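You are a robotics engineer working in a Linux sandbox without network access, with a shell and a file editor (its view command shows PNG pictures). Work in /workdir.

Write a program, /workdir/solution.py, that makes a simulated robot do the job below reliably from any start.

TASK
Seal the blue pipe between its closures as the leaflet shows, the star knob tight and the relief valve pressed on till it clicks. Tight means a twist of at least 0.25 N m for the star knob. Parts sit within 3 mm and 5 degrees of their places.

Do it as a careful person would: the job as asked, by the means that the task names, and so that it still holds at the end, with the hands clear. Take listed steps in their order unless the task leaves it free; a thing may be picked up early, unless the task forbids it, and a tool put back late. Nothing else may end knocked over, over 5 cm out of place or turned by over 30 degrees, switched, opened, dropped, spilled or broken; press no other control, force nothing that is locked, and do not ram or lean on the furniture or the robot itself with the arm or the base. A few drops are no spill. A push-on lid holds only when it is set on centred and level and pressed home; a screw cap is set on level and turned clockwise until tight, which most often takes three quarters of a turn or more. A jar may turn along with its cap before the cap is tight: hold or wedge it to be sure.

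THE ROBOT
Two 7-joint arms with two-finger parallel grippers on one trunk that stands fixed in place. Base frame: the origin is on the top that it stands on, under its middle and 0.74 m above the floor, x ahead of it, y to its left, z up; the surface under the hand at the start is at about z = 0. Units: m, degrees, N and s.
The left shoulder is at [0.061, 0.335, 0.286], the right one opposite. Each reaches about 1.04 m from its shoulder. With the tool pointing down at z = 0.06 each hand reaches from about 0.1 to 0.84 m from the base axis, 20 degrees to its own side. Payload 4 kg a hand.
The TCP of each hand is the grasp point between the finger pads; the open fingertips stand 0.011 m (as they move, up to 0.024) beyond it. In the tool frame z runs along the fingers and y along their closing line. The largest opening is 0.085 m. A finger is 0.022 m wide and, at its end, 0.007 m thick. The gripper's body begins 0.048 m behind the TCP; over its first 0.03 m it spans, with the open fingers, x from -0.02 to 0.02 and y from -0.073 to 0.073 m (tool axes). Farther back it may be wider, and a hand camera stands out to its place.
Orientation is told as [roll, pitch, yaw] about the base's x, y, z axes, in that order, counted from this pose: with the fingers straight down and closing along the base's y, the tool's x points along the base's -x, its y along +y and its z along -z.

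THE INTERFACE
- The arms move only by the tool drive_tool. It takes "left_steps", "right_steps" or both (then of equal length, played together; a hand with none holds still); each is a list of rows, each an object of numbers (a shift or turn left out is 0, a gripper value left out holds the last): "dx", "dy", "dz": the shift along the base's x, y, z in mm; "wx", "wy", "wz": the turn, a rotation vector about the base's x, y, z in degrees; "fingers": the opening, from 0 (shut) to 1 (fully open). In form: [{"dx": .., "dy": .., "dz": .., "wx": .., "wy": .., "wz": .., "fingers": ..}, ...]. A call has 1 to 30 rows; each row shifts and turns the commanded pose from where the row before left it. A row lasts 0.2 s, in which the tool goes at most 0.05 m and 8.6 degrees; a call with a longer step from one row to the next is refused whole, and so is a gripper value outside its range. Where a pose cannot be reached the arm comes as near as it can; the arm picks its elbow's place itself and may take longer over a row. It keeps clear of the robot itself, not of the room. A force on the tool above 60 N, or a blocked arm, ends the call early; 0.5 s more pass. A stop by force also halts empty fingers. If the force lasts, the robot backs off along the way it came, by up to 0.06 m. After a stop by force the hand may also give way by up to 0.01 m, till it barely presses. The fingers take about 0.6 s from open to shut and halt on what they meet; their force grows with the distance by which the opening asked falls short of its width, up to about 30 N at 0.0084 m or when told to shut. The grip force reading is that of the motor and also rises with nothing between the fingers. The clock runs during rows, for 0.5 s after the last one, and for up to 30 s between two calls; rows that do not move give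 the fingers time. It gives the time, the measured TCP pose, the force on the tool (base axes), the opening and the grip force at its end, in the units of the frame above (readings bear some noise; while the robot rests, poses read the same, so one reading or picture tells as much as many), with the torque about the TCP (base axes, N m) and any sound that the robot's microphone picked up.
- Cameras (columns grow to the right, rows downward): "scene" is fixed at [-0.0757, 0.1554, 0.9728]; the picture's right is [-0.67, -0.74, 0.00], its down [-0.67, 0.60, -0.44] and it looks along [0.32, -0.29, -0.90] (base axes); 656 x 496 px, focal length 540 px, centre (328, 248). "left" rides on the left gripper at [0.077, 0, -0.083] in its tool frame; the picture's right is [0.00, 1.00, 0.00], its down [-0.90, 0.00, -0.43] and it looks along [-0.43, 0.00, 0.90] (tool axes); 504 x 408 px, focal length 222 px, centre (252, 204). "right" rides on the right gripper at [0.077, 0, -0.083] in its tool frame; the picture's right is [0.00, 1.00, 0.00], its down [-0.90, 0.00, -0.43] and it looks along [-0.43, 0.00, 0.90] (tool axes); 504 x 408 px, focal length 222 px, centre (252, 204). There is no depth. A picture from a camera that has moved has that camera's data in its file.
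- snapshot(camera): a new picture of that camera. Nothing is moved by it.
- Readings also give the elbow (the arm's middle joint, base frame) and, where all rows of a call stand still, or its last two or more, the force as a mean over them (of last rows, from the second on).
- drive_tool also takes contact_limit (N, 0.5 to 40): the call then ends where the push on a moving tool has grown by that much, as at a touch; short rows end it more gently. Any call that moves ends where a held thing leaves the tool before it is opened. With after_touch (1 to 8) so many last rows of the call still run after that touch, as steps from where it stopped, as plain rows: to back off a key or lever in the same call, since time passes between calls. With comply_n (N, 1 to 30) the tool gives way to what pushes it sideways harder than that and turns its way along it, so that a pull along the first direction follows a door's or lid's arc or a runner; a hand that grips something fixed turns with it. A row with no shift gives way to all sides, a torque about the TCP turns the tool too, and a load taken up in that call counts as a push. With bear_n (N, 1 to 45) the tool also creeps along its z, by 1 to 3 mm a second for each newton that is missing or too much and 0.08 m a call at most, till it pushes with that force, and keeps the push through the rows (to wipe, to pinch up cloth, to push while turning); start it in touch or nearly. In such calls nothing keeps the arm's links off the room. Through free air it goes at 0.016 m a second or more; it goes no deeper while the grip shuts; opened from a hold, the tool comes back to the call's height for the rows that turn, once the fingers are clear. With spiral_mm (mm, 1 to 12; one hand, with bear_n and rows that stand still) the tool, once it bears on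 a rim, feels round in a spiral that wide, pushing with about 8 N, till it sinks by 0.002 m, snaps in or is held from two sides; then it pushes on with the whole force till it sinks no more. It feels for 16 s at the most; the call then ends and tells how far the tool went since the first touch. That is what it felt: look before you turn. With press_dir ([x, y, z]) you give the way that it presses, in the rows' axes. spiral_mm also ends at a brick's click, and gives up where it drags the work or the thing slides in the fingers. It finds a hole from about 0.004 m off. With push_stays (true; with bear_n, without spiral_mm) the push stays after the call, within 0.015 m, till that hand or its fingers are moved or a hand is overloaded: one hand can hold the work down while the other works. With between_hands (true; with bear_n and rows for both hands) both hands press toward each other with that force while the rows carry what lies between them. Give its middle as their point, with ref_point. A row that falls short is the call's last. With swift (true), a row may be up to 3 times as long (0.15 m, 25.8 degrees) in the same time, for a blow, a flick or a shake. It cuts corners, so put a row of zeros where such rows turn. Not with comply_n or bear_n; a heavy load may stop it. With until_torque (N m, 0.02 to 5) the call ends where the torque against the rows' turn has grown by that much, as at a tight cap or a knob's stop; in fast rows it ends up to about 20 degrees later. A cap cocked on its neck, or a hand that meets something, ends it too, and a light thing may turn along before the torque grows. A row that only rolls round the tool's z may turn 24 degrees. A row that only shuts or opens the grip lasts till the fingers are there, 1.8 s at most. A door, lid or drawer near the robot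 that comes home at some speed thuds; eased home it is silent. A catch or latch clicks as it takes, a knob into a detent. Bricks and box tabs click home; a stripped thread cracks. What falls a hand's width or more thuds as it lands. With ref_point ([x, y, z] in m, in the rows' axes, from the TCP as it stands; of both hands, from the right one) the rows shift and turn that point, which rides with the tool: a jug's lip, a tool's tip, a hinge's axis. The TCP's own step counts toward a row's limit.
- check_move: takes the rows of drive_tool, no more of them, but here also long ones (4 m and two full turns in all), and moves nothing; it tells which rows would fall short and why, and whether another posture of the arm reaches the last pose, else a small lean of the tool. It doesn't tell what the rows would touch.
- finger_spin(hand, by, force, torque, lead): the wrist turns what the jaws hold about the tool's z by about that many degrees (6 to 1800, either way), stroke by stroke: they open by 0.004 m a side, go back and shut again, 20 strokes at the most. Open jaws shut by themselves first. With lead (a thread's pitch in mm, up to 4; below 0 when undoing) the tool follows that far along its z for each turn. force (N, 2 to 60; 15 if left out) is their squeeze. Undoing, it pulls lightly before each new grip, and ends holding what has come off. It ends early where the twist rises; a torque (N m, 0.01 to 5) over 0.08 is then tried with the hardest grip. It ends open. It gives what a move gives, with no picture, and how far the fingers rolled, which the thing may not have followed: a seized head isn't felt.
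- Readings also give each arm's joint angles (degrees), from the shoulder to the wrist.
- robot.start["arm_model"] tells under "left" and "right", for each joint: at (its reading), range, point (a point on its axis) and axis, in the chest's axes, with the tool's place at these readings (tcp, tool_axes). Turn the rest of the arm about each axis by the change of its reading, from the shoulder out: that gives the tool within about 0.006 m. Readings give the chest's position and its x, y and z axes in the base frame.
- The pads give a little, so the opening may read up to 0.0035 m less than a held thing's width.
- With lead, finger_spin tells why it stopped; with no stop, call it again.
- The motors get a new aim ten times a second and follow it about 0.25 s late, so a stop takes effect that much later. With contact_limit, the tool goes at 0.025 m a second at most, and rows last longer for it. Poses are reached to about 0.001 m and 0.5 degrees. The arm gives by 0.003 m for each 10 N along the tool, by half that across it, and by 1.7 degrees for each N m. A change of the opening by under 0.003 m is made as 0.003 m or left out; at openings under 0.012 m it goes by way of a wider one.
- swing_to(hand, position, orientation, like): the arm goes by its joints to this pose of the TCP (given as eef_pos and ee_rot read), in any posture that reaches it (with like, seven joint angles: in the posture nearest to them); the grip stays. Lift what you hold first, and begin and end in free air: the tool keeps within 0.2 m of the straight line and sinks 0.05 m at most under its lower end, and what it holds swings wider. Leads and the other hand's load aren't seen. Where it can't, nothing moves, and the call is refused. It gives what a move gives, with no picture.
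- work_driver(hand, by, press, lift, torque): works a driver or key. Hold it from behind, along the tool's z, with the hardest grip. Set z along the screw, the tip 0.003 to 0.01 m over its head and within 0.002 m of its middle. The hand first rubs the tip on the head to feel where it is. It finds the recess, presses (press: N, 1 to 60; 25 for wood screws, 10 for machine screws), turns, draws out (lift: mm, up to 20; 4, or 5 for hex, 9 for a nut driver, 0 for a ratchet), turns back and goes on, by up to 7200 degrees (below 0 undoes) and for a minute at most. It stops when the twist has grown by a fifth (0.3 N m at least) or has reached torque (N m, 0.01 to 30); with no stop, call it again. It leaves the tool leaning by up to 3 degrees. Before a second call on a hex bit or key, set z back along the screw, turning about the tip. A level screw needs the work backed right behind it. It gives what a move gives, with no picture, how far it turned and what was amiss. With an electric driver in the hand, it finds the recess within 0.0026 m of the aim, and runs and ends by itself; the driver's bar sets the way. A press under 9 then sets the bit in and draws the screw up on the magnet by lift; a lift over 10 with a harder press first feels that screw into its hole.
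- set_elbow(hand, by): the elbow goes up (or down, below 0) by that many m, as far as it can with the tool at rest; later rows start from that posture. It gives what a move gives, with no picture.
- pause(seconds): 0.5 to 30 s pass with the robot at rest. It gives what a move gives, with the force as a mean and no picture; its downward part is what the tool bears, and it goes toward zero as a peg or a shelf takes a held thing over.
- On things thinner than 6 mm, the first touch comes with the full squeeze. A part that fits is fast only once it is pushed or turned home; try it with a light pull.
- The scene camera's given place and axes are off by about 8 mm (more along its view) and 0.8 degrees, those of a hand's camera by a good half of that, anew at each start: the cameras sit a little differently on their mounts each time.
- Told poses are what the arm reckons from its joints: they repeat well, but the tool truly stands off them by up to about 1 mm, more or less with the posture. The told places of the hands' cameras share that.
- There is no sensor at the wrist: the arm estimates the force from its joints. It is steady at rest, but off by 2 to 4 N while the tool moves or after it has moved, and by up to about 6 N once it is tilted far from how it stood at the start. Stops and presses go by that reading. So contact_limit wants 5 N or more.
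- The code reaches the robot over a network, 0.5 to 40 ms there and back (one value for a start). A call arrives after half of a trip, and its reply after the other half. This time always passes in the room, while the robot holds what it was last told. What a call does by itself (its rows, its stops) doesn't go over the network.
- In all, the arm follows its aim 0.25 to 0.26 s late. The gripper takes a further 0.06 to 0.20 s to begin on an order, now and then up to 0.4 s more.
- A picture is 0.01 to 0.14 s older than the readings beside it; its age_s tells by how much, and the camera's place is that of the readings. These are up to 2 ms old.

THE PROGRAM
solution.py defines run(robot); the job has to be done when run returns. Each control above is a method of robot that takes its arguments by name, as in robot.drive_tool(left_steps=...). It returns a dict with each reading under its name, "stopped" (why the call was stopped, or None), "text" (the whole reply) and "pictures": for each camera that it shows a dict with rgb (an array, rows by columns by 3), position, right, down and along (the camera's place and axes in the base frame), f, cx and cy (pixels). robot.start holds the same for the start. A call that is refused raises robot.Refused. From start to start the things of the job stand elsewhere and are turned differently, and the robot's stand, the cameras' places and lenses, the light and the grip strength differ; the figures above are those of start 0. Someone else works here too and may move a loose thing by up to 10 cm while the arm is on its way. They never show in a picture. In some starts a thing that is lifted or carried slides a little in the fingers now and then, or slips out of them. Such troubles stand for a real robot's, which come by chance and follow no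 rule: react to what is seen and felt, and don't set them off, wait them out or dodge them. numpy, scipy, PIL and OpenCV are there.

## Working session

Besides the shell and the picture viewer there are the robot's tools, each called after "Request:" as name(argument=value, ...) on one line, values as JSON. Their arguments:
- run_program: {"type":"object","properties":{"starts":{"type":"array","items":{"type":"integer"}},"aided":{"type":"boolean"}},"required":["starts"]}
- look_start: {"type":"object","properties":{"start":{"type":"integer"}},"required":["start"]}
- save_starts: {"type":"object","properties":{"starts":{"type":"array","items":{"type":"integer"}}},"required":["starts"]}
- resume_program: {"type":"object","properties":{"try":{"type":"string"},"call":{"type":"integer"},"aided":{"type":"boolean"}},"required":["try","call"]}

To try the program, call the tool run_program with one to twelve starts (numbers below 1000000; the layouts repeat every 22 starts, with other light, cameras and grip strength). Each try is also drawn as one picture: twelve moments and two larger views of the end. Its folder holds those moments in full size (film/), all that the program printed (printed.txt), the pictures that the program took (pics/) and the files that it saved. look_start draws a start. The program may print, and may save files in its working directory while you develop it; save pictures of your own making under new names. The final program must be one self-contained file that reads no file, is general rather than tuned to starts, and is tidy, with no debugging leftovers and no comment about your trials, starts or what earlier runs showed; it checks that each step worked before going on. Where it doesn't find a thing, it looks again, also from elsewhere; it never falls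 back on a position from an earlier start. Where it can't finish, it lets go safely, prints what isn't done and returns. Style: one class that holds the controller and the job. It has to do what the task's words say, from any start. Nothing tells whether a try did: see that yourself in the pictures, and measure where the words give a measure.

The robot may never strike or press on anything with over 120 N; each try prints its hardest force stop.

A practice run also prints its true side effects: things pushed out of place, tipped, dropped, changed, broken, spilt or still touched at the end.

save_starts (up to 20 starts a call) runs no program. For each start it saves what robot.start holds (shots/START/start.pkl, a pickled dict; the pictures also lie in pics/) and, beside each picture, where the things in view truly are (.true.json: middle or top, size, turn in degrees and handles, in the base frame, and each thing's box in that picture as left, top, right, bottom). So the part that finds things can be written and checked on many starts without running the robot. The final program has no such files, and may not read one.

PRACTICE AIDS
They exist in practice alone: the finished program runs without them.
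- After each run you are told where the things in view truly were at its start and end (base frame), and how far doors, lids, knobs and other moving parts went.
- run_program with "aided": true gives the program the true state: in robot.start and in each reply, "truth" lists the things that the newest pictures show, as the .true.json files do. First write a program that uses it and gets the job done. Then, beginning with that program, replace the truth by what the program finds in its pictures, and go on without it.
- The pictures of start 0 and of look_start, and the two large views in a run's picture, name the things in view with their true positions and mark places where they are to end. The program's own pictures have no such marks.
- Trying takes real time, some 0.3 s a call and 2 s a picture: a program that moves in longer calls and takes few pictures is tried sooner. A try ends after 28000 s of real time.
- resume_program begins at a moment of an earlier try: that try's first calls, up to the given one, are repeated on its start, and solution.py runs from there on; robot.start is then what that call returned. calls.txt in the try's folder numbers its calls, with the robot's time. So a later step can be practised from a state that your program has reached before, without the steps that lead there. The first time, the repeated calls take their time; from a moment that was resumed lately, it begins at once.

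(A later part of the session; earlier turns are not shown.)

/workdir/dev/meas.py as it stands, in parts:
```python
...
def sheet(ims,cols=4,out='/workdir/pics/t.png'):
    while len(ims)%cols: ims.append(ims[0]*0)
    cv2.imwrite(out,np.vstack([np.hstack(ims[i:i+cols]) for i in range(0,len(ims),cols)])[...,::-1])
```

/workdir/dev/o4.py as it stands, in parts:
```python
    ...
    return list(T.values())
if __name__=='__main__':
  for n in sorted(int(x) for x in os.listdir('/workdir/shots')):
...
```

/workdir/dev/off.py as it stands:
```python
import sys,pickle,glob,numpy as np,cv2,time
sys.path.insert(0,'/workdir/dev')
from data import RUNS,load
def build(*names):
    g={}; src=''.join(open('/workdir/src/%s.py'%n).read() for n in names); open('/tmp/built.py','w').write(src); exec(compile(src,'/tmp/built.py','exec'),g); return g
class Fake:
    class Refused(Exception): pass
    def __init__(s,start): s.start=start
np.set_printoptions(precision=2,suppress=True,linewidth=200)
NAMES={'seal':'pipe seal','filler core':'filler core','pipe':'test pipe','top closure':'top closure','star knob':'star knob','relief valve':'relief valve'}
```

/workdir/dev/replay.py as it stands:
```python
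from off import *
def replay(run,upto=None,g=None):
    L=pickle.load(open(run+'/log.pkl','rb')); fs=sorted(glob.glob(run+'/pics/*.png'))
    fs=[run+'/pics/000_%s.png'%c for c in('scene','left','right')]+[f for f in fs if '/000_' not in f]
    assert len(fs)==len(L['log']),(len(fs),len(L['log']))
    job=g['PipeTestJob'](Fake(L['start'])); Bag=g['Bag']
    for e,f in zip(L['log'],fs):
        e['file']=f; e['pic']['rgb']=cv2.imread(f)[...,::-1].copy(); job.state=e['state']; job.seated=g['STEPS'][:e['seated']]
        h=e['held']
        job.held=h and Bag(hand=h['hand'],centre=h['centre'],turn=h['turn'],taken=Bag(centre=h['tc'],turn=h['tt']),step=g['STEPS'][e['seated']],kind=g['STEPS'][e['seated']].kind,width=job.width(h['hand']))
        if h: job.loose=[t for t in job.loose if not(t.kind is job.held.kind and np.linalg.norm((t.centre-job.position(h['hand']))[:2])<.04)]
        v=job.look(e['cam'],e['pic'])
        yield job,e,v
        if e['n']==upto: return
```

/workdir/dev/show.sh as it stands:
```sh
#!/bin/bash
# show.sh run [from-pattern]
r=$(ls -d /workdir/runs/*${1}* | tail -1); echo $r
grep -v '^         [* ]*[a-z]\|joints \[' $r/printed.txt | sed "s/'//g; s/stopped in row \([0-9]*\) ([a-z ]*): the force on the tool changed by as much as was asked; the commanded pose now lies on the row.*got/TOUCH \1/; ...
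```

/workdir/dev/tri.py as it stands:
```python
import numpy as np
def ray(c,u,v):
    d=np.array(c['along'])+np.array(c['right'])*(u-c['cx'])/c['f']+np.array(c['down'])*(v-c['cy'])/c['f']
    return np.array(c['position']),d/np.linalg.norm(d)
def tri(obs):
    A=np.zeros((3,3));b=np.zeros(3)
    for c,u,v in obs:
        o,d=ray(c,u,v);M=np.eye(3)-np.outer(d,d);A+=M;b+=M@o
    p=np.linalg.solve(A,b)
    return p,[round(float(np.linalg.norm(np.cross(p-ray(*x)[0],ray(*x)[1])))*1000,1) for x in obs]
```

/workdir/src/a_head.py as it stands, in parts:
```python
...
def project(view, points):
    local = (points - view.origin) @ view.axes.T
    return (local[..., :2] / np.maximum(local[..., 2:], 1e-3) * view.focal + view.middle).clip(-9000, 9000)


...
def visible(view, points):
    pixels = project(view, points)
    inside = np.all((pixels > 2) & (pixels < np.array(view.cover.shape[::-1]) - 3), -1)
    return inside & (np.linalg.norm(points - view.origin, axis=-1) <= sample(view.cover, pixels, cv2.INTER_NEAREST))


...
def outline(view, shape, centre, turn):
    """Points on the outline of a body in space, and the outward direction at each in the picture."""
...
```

```bash
cd /workdir; dev/show.sh 018 'STEP upper' 220 | grep -v 'swing_to.*[0-9] $' | head -120
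```

```text
/workdir/runs/018_start8
STEP upper seal 139.8
 PLAN upper seal [ 39.9 -196.3 8. ] left cost 0.83 pick 0.18 drop 0.27 tilt 0 slant 0 [ 92. 47.6 -0. 89. 0. 43.4 118. ]
 143.5 l drive 1x{fingers: 1.0} -> [274.6 329. 437.9] [-2.6, -0.4, 77.4] F [1.5, -0.7, 0.7] w 85.1 0.1 
 LOOK 32 left 0.5s plate q0.69 s0.64 u3.6 [ 264.9 -132.1] yaw-153.8 e[-0.1 -0.1 -0.5]
 151.4 l drive 4x{dx: -0.25, dy: 0.07, dz: -23.62, wx: -0.06} -> [ 38.9 -195.7 171.8] [-0.1, 0.1, -30.0] F [-0.2, -0.2, 0.8] w 85.1 0.0 
 LOOK 33 left 0.3s plate q0.72 s0.34 u6.8 [ 265.8 -131.9] yaw-153.7 e[ 0.8 0.1 -0.5]
 152.7 l drive 1x{fingers: 0.68} -> [ 39. -195.5 171.8] [-0.1, 0.1, -30.0] F [-0.3, -0.3, 0.8] w 58.5 0.1 
 153.8 l drive 3x{dx: -0.02, dy: -0.27, dz: -26.69, wx: 0.01, wy: -0.05} -> [ 38.2 -196.8 91.8] [-0.2, -0.3, -30.0] F [0.2, 0.7, 0.9] w 58.5 0.1 
 LOOK 34 left 0.1s noplate [(0.0, 0.0), (0.11, 0.34)]
 156.9 l drive 3x{dx: 0.25, dy: 0.26, dz: -20.02, wx: 0.11, wy: 0.05} {contact_limit: 12} -> [ 40. -196.2 32.4] [0.1, 0.2, -29.9] F [0.0, -0.1, 1.0] w 58.5 0.1 
 LOOK 35 left 0.1s noplate [(0.0, 0.0)]
 157.7 l drive 1x{dx: -1.11, dy: 0.03, dz: -0.66, wx: -0.19, wy: -0.12, wz: -0.1} -> [ 38.2 -195.8 31.8] [0.1, -0.2, -29.9] F [0.5, -0.9, 1.0] w 58.5 0.0 
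 159.1 l drive 1x{fingers: 0.39} -> [ 38.8 -196.4 32.2] [0.1, -0.2, -29.9] F [-0.6, -0.2, 4.1] w 32.7 5.8 
 162.2 l drive 13x{dz: 19.03} -> [ 38.6 -195.5 278.8] [0.0, -0.2, -30.0] F [0.8, 1.1, 0.4] w 32.3 4.6 
 LOOK 36 left 0.1s plate q0.69 s0.58 u4.1 [ 265.8 -132.2] yaw-153.9 e[ 0.8 -0.2 -0.5] | HELD q[0.88, 0.88] s0.81 d[-0. -0. 0.] r[-0. 0.5 -0. ] e[-0.4 -0.5 -0.4]
 LOOK 37 left 0.1s plate q0.81 s0.84 u1.7 [ 266. -131.7] yaw-154.1 e[ 1. 0.3 -0.5] | HELD q[0.87, 0.87] s0.81 d[-0. -0. 0.] r[0.1 0.4 0. ] e[ 0.5 -0. -0.2]
 168.1 l drive 1x{dx: 0.37, dy: -1.24, wx: 0.2, wy: 0.2} -> [ 284.7 -122.8 266.9] [0.0, 0.3, -0.1] F [0.4, 0.0, 1.7] w 32.3 4.7 
 169.0 l drive 1x{dx: 1.17, dy: 0.66, dz: 0.1, wy: -0.3, wz: 0.1} -> [ 286.1 -122.3 266.9] [0.2, -0.3, 0.0] F [0.1, 0.0, 1.3] w 32.3 3.9 
 170.0 l drive 2x{dx: -0.11, dy: 0.08, dz: -19.85, wx: -0.1, wy: 0.15} -> [ 285.9 -122.3 227.7] [-0.1, 0.1, 0.0] F [0.2, -0.9, 1.9] w 32.3 5.6 
 LOOK 38 left 0.2s plate q0.79 s0.76 u1.7 [ 265.9 -132. ] yaw-154.1 e[ 0.9 0. -0.5] | HELD q[0.83, 0.83] s0.81 d[-0.1 -0. 0.2] r[0.1 0.4 0. ] e[-0.1 -0.4 0.3]
 172.2 l drive 8x{dx: -0.02, dy: -0.01, dz: -4.44, wx: 0.01, wy: -0.01} {contact_limit: 8} -> [ 286. -121.5 192.2] [-0.1, 0.1, 0.0] F [-0.6, -1.2, 0.9] w 39.1 27.6 
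 foot 160.0 (rest 140.0)
 LOOK 39 left 0.2s plate q0.84 s0.67 u1.7 [ 265.6 -131.7] yaw-154.0 e[ 0.6 0.3 -0.5] | HELD q[0.51, 0.48] s0.83 d[-0. -0. -0.3] r[-0. 1.1 -0. ] e[-0.1 -0.6 -0.7]
 173.9 l drive 5x{dx: -0.1, dy: -0.12, dz: -4.8, wx: 0.02, wy: -0.02} {contact_limit: 10} -> [ 285.8 -122.4 171.4] [0.0, 0.0, 0.0] F [-0.3, 1.8, 7.0] w 39.5 29.3 
 foot 139.2 (rest 140.0)
 175.3 l drive 1x{fingers: 0.61} -> [ 285.7 -122.2 171.4] [-0.1, 0.1, 0.0] F [0.3, 0.8, 1.4] w 52.4 0.1 
 LOOK 40 left 0.1s plate q0.76 s0.88 u1.2 [ 265.5 -131.6] yaw-153.8 e[ 0.5 0.4 -0.5]
 176.9 l drive 5x{dz: 16.86} -> [ 285.5 -122.2 253.2] [-0.1, 0.0, 0.0] F [0.8, 0.3, 0.8] w 52.4 0.1 
STEP top closure 176.9
 PLAN top closure [ 181.9 -377.5 10. ] left cost 1.36 pick 0.22 drop 0.16 tilt 30 slant 30 [ 68.5 64. -0. 59.7 -36.9 49.8 89.2]
 179.8 l drive 1x{fingers: 1.0} -> [ 285.4 -122.3 253. ] [0.2, -0.1, 0.0] F [-0.1, -1.0, -0.3] w 85.1 0.0 
 LOOK 41 left 0.3s plate q0.80 s0.26 u9.0 [ 265.7 -131.7] yaw-154.3 e[ 0.7 0.3 -0.5]
 184.4 l drive 4x{dx: 0.06, dy: -0.04, dz: -23.51, wx: -0.02, wy: 0.02, wz: 0.07} -> [ 184.6 -375.2 169.8] [-0.1, 30.0, 45.1] F [1.0, -0.2, 1.8] w 85.1 0.1 
 LOOK 42 left 0.2s noplate [(0.0, 0.0)]
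 185.7 l drive 1x{fingers: 0.82} -> [ 184.6 -375. 168.5] [0.0, 29.9, 45.2] F [-0.3, -0.1, 2.0] w 70.3 0.1 
 186.8 l drive 3x{dx: -0.09, dy: 0.05, dz: -26.79, wx: -0.02, wy: 0.02, wz: -0.07} -> [ 184.4 -375.2 88.8] [-0.1, 30.3, 45.1] F [1.2, -0.6, 1.6] w 70.3 0.1 
 LOOK 43 left 0.1s noplate [(0.0, 0.0)]
 189.9 l drive 3x{dx: -0.15, dy: 0.08, dz: -20.22, wx: 0.09, wy: -0.05, wz: -0.05} {contact_limit: 12} -> [ 184.4 -373.9 28.3] [0.2, 29.8, 45.2] F [1.8, 1.0, 1.4] w 70.3 0.0 
 LOOK 44 left 0.0s noplate [(0.0, 0.0)]
 190.6 l drive 1x{dx: -0.52, dy: -0.95, dz: -0.16, wx: -0.26, wy: 0.02, wz: -0.1} -> [ 183.8 -375.6 28.2] [-0.1, 30.2, 45.1] F [1.5, 0.1, 0.8] w 70.3 0.0 
 192.2 l drive 1x{fingers: 0.0} -> [ 183.7 -375.5 28.3] [0.0, 30.2, 44.8] F [2.3, 0.7, 1.5] w 51.3 43.1 
 195.3 l drive 13x{dz: 19.39} -> [ 183.8 -375.2 280.6] [0.0, 30.1, 44.8] F [1.4, 0.2, -0.4] w 51.3 42.5 
 LOOK 45 left 0.1s noplate [(0.83, 0.06)] | HELD q[0.93, 0.93] s0.75 d[ 0.2 0. -0.3] r[ 0. -0.4 0. ] e[-0.1 -0.1 0.6]
 LOOK 46 left 0.1s plate q0.86 s0.48 u3.1 [ 264.9 -131. ] yaw-153.5 e[-0.1 1. -0.5] | HELD q[0.96, 0.96] s0.76 d[ 0.1 -0. -0.1] r[ 0. -0.3 0. ] e[-0. 0.1 0.2]
 200.2 l drive 2x{dx: 0.09, dy: -0.01, dz: -20.0, wx: -0.07, wy: -0.04} -> [ 287.1 -120.9 222.8] [-0.4, 30.1, 29.9] F [2.1, -0.5, 0.3] w 51.3 42.1 
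 200.9 l drive 1x{dx: 0.39, dy: 0.28, dz: 0.51, wx: 0.35, wy: 0.09, wz: 0.1} -> [ 288.2 -120.2 223.9] [-0.1, 29.7, 30.1] F [1.0, 0.0, 1.1] w 51.3 42.2 
 201.6 l drive 1x{dx: -0.71, dy: -0.42, dz: -0.59, wx: -0.08, wy: 0.3, wz: 0.05} -> [ 286.9 -120.9 223.4] [0.4, 30.0, 30.3] F [1.9, 0.1, -0.2] w 51.3 42.7 
 LOOK 47 left 0.1s plate q0.81 s0.49 u2.7 [ 265.3 -130.9] yaw-153.6 e[ 0.3 1.1 -0.5] | HELD q[0.95, 0.95] s0.76 d[ 0.1 -0. -0.1] r[ 0. -0.3 0. ] e[-0.4 -0.2 0.3]
 203.2 l drive 5x{dx: 0.12, dy: 0.05, dz: -4.62, wx: -0.06, wy: -0.03} {contact_limit: 8} -> [ 287.8 -120.2 199.2] [0.1, 30.5, 30.2] F [1.8, 0.2, 0.8] w 51.3 42.6 
 foot 170.9 (rest 152.0)
 LOOK 48 left 0.1s plate q0.84 s0.49 u2.5 [ 265.2 -131.2] yaw-153.6 e[ 0.2 0.8 -0.5] | HELD q[0.96, 0.96] s0.76 d[ 0.1 -0. -0.1] r[-0. -0.2 -0. ] e[0.3 0.4 0. ]
 204.8 l drive 5x{dx: -0.06, dy: -0.09, dz: -4.58, wx: 0.04, wy: -0.1} {contact_limit: 10} -> [ 287.9 -120.7 179.9] [0.0, 29.8, 30.0] F [0.7, 2.3, 6.2] w 51.3 42.4 
 foot 151.6 (rest 152.0)
 206.1 l drive 1x{fingers: 0.75} -> [ 287.8 -120.6 179.8] [0.0, 29.8, 30.1] F [1.0, 1.2, 1.7] w 64.2 0.0 
 LOOK 49 left 0.1s plate q0.68 s0.62 u1.8 [ 265.2 -131.1] yaw-153.8 e[ 0.2 0.9 -0.5]
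 207.6 l drive 4x{dz: 18.66} -> [ 287.6 -120.5 252. ] [-0.1, 29.7, 30.1] F [0.4, 1.3, 0.0] w 64.2 0.0 
STEP star knob 207.6
 PLAN star knob [ 263.5 -256.7 11.5] left cost 0.67 pick 0.24 drop 0.10 tilt 0 slant 0 [ 70.8 57.7 -0. 64.7 0. 57.6 -25.8]
 208.8 l drive 1x{fingers: 1.0} -> [ 287.5 -120.6 251.8] [-0.1, 29.7, 30.0] F [0.5, 1.3, 0.1] w 85.1 0.1 
 LOOK 50 left 0.1s plate q0.66 s0.85 u2.1 [ 265.1 -131.1] yaw-154.0 e[ 0.1 0.9 -0.5]
 220.1 l drive 4x{dx: 0.1, dy: -0.36, dz: -23.7, wx: -0.02, wy: -0.02, wz: 0.02} -> [ 263.7 -257.9 173.3] [0.0, -0.1, 134.9] F [0.8, 0.9, 1.1] w 85.1 0.0 
 LOOK 51 left 0.1s plate q0.60 s0.78 u2.0 [ 265.3 -131.2] yaw-154.1 e[ 0.3 0.8 -0.5]
 221.3 l drive 1x{fingers: 0.64} -> [ 263.9 -258.7 172.7] [0.0, -0.1, 134.9] F [0.6, 0.5, 0.4] w 54.3 0.0 
 222.4 l drive 3x{dx: -0.18, dy: 0.21, dz: -26.66, wx: -0.02, wy: -0.02, wz: 0.03} -> [ 263.4 -257.6 92.4] [0.1, 0.2, 135.3] F [0.9, 0.4, 2.2] w 54.3 0.0 
 LOOK 52 left 0.1s plate q0.68 s0.48 u3.1 [ 265.4 -131.3] yaw-154.1 e[ 0.4 0.7 -0.5]
 225.4 l drive 2x{dx: 0.33, dy: -0.35, dz: -29.84, wx: 0.11, wy: 0.04, wz: -0.15} {contact_limit: 12} -> [ 263.8 -258.2 32.6] [0.1, 0.1, 134.9] F [-0.1, -0.6, 2.0] w 54.3 0.1 
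 LOOK 53 left 0.1s noplate [(0.81, 0.12)]
 226.2 l drive 1x{dx: 0.84, dy: -1.09, dz: 0.11, wx: 0.14, wz: 0.1} -> [ 264.5 -259.6 33.4] [-0.4, 0.0, 134.9] F [-0.1, 0.2, 0.9] w 54.3 0.1 
 226.9 l drive 1x{dx: 0.14, dy: 0.31, dz: -0.69, wx: -0.28, wy: 0.28, wz: 0.1} -> [ 264.4 -259.6 32.1] [0.3, -0.3, 134.9] F [0.9, 0.8, 1.5] w 54.3 0.0 
 227.6 l drive 1x{dx: 0.24, dy: 0.31, dz: 0.61, wy: -0.42, wz: 0.1} -> [ 264.8 -258.7 33. ] [0.0, 0.1, 134.9] F [0.6, 0.7, 1.1] w 54.3 0.1 
 229.2 l drive 1x{fingers: 0.0} -> [ 264.8 -258.8 33.1] [0.1, 0.1, 135.3] F [1.3, 1.0, 1.0] w 36.1 42.4 
 232.3 l drive 13x{dz: 18.83} -> [ 264.7 -258.4 277.3] [0.0, 0.1, 135.3] F [-0.5, -0.1, -0.4] w 36.1 43.1 
 LOOK 54 left 0.1s plate q0.74 s0.67 u2.7 [ 265.2 -131.3] yaw-153.9 e[ 0.2 0.7 -0.5] | HELD q[0.44, 0.85, 0.84, 0.81, 0.84, 0.84] s0.73 d[-1.8 0.1 0.9] r[0.3 0.1 0. ] e[ 0.5 -0.4 -1.2]
 LOOK 55 left 0.1s plate q0.64 s0.87 u1.7 [ 264.5 -131.4] yaw-153.7 e[-0.5 0.6 -0.5] | HELD q[0.33, 0.78, 0.78, 0.79, 0.78, 0.78] s0.74 d[-1.7 0.2 0.8] r[-1.3 0.3 0. ] e[ 0.2 -0.1 -0.9]
 235.8 l drive 2x{dx: -0.32, dy: 0.08, dz: -18.2, wx: -0.03, wy: -0.04} -> [ 284.4 -121.4 231.9] [-0.1, -0.1, 149.8] F [-0.1, 0.7, 0.4] w 36.1 42.9 
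 LOOK 56 left 0.1s plate q0.73 s0.79 u1.7 [ 265. -131.2] yaw-153.8 e[ 0. 0.8 -0.5] | HELD q[0.34, 0.85, 0.83, 0.83, 0.83, 0.83] s0.73 d[-1.7 0. 0.8] r[0.2 0. 0. ] e[ 0.1 -0.6 -0.5]
 237.4 l drive 5x{dx: 0.04, dy: 0.01, dz: -4.76, wx: -0.03, wy: -0.01} {contact_limit: 6} -> [ 285.6 -121.7 212.6] [0.0, 0.0, 150.0] F [2.4, -2.7, -7.0] w 35.7 42.9 ["TOUCH 5"]
 foot 179.5 (rest 179.0)
 239.2 l drive 1x{fingers: 0.56} -> [ 285.8 -122.6 212.3] [0.0, 0.1, 149.9] F [0.4, 0.0, 0.8] w 48.3 0.0 
 289.2 l finger_spin -> [ 284.7 -121.7 211.3] [-1.0, 0.3, -29.8] F [-0.5, 0.2, -0.1] w 53.2 0.0 [fingers rolled: 720.0, strokes: 5]
 348.7 l finger_spin -> [ 284.5 -121.6 210.5] [-0.8, 0.6, -29.2] F [-0.4, -0.3, 1.1] w 53.2 0.1 [fingers rolled: 720.0, strokes: 5]
 408.6 l finger_spin -> [ 284.9 -121.9 208.2] [-0.4, 1.1, -29.5] F [0.0, -0.8, 0.8] w 52.4 0.1 [fingers rolled: 720.0, strokes: 5]
 421.2 l finger_spin -> [ 284.8 -121.8 207.9] [-0.4, 0.7, -53.3] F [1.4, 0.9, 1.0] w 52.4 0.0 [fingers rolled: 11.0, strokes: 2, stopped: the twist at the wrist rose to the torque asked for]
 433.2 l finger_spin -> [ 284.9 -121.7 207.8] [-0.2, 0.8, -61.7] F [1.0, -0.4, 0.1] w 52.4 0.1 [fingers rolled: 1.0, strokes: 2, stopped: the twist at the wrist rose to the torque asked for]
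 LOOK 57 left 0.0s plate q0.70 s0.87 u1.4 [ 264.8 -132.2] yaw-153.9 e[-0.2 -1.2 -0.5]
 434.4 l drive 3x{dz: 16.3} -> [ 284.8 -121.7 256.4] [-0.2, 0.7, -61.7] F [0.7, 1.0, 0.2] w 52.4 0.1 
STEP relief valve 434.4
 PLAN relief valve [ 178.9 -262.9 20. ] left cost 1.28 pick 0.22 drop 0.18 tilt 30 slant 30 [ 57.8 49.2 -34.1 105.8 96. 25. 91. ]
 438.0 l drive 1x{fingers: 1.0} -> [ 284.8 -121.7 256.3] [-0.2, 0.8, -61.7] F [0.7, 0.8, 0.2] w 85.1 0.0 
 LOOK 58 left 0.1s noplate [(0.0, 0.0)]
 442.0 l drive 4x{dx: 0.03, dy: -0.13, dz: -23.83, wx: -0.03, wy: 0.01, wz: 0.04} -> [ 177.1 -257.7 191.2] [0.0, -29.8, -75.1] F [0.8, -0.2, 1.7] w 85.1 0.1 
 LOOK 59 left 0.0s noplate [(0.69, 0.06)]
 443.1 l drive 1x{fingers: 0.46} -> [ 177.3 -258.2 191.8] [-0.2, -30.2, -74.7] F [-0.2, 1.6, 0.8] w 39.1 0.1 
 444.3 l drive 3x{dx: -0.01, dy: 0.14, dz: -26.54, wx: 0.08, wy: -0.04, wz: -0.07} -> [ 177.2 -257.7 112. ] [-0.2, -30.0, -75.1] F [1.4, 0.3, 1.3] w 39.1 0.0 
 LOOK 60 left 0.0s noplate [(0.68, 0.05)]
 447.2 l drive 2x{dx: 0.11, dy: -0.03, dz: -29.92, wx: 0.02, wy: -0.08, wz: 0.1} {contact_limit: 12} -> [ 177.2 -258.2 52.7] [0.3, -29.7, -75.0] F [0.3, -0.7, 1.0] w 39.1 0.1 
 LOOK 61 left 0.0s noplate [(0.69, 0.08)]
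 448.4 l drive 1x{fingers: 0.0} -> [ 177.2 -258. 52.6] [0.3, -29.7, -75.0] F [0.5, -0.6, 1.0] w 21.7 42.9 
 451.5 l drive 13x{dz: 18.52} -> [ 177.6 -258. 293.7] [0.3, -29.7, -75.0] F [1.6, 0.2, -1.1] w 21.7 42.6 
 LOOK 62 left 0.1s noplate [(0.0, 0.0)] | HELD q[0.72, 0.72] s0.82 d[-1.1 -0.1 1.9] r[ 0.1 -0.2 -0. ] e[ 0.5 -2.8 -1. ]
 LOOK 63 left 0.1s plate q0.67 s0.85 u1.9 [ 266.4 -131.9] yaw-153.4 e[ 1.4 -0.9 -0.5] | HELD q[0.53, 0.46] s0.78 d[-0.1 0. -0.8] r[ 0.3 0.3 -0.2] e[ 0.3 -0.6 0.7]
 458.5 l drive 1x{dx: 1.82, dy: -0.22, dz: -0.02, wx: 0.12, wy: -0.24} -> [ 209.7 -156.9 286.9] [0.4, -30.3, -15.2] F [0.3, 0.0, -0.5] w 21.7 43.0 
 459.2 l drive 1x{dx: -0.38, dy: 0.48, dz: 0.68, wx: -0.26, wy: 0.38, wz: -0.1} -> [ 208.9 -155.6 288.2] [-0.2, -29.8, -15.0] F [0.6, -0.6, -0.3] w 21.7 42.7 
 460.0 l drive 1x{dx: 0.42, dy: -0.82, dz: -0.62, wx: 0.12, wy: -0.24} -> [ 209.6 -157. 287.5] [-0.1, -30.1, -15.0] F [0.1, -0.5, -0.3] w 21.7 42.7 
 462.0 l drive 7x{dx: -0.04, dy: 0.08, dz: -26.13, wx: 0.02, wy: 0.01} -> [ 209.2 -156.2 104.8] [-0.1, -30.2, -15.0] F [0.4, -0.3, -0.1] w 21.7 42.4 
 LOOK 64 left 0.0s plate q0.68 s0.71 u1.7 [ 265.4 -131.8] yaw-153.9 e[ 0.4 -0.8 -0.5] | HELD q[0.55, 0.5] s0.78 d[-0.3 0. -0.7] r[ 0.2 -0.5 -0.1] e[ 0.4 -0.6 0. ]
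 462.8 l drive 1x{dx: -1.03, dy: 0.25, dz: 0.02, wx: 0.14, wy: 0.17} -> [ 208.5 -156. 104.8] [0.5, -29.7, -15.2] F [0.6, 0.1, -0.1] w 21.7 43.4 
 464.8 l drive 5x{dx: -0.07, dy: 0.01, dz: -4.85, wx: -0.1, wy: -0.04} {contact_limit: 10} -> [ 208.4 -156.2 85.5] [-0.2, -30.2, -15.3] F [0.5, -0.6, 0.9] w 21.7 42.5 ["TOUCH 5"]
 foot 32.9 (rest 32.0)
 466.1 l drive 4x{dx: -0.06, dy: 0.07, dz: -4.73, wx: 0.05, wy: 0.04} {contact_limit: 15} -> [ 208.4 -156.5 84.5] [-0.2, -30.1, -15.1] F [1.8, -1.5, 1.7] w 21.7 42.8 ["TOUCH 4"]
 foot 31.9 (rest 32.0)
 467.4 l drive 4x{dx: -0.06, dy: 0.14, dz: -4.48, wx: 0.05, wy: 0.01} {contact_limit: 25} -> [ 208.5 -156.5 78.3] [0.0, -30.8, -15.2] F [0.4, 6.0, 22.2] w 21.3 42.8 [heard: snap]
 foot 25.8 (rest 32.0)
 468.5 l drive 3x{dx: -0.11, dy: 0.19, dz: -3.91, wx: 0.07, wy: 0.26} {contact_limit: 35} -> [ 208.6 -156. 69. ] [-0.3, -30.3, -15.0] F [2.3, 5.9, 25.6] w 20.9 42.9 
 foot 16.5 (rest 32.0)
Setback: the relief valve does not click
 471.4 l drive 12x{dz: 18.69} -> [ 207.3 -154.8 280. ] [0.1, -28.9, -15.2] F [1.4, 1.3, -2.0] w 20.9 42.7 [heard: pop]
 472.3 r drive 1x{fingers: 0.85} -> [ 343.7 -252.6 775.9] [-46.1, 29.0, 129.8] F [0.7, -0.6, -1.6] w 72.6 0.1 
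STEP relief valve 472.3
```

```bash
cd /workdir/dev; cat > ovh.py <<'E'
from replay import *
import meas
G=build('a_head','b_robot','c_see','d_move','e_job'); globals().update(G)
def draw(e,v,things,scale=1):
    im=cv2.resize(e['pic']['rgb'],None,fx=scale,fy=scale,interpolation=cv2.INTER_CUBIC)
    for bodies,c,R,col in things:
        for b in bodies:
            P,_=outline(v,b,c,R)
            if len(P):
                for q,s in zip(project(v,P),visible(v,P)): cv2.circle(im,tuple(np.rint((q+.5)*scale-.5).astype(int)),0,col if s else (255,255,0),-1)
    cv2.putText(im,str(e['n']),(5,20),0,.6,(255,0,255),2)
    return im
if __name__=='__main__':
    want=[int(x) for x in sys.argv[2:]]; ims=[]
    for job,e,v in replay(glob.glob('/workdir/runs/%s*'%sys.argv[1])[0],max(want),G):
        if e['n'] in want:
            T=[(t.kind.bodies,t.centre,t.turn,(0,255,0)) for t in job.loose]
            if job.held and hasattr(v,'held'): T.append((job.held.kind.bodies,v.held.centre,v.held.turn,(255,0,0)))
            ims.append(cv2.resize(draw(e,v,T),(504,408)))
    meas.sheet(ims,3)
E
python3 ovh.py 018 27 29 30 39 49 57 62 64 68
```

```text
(no output)
```

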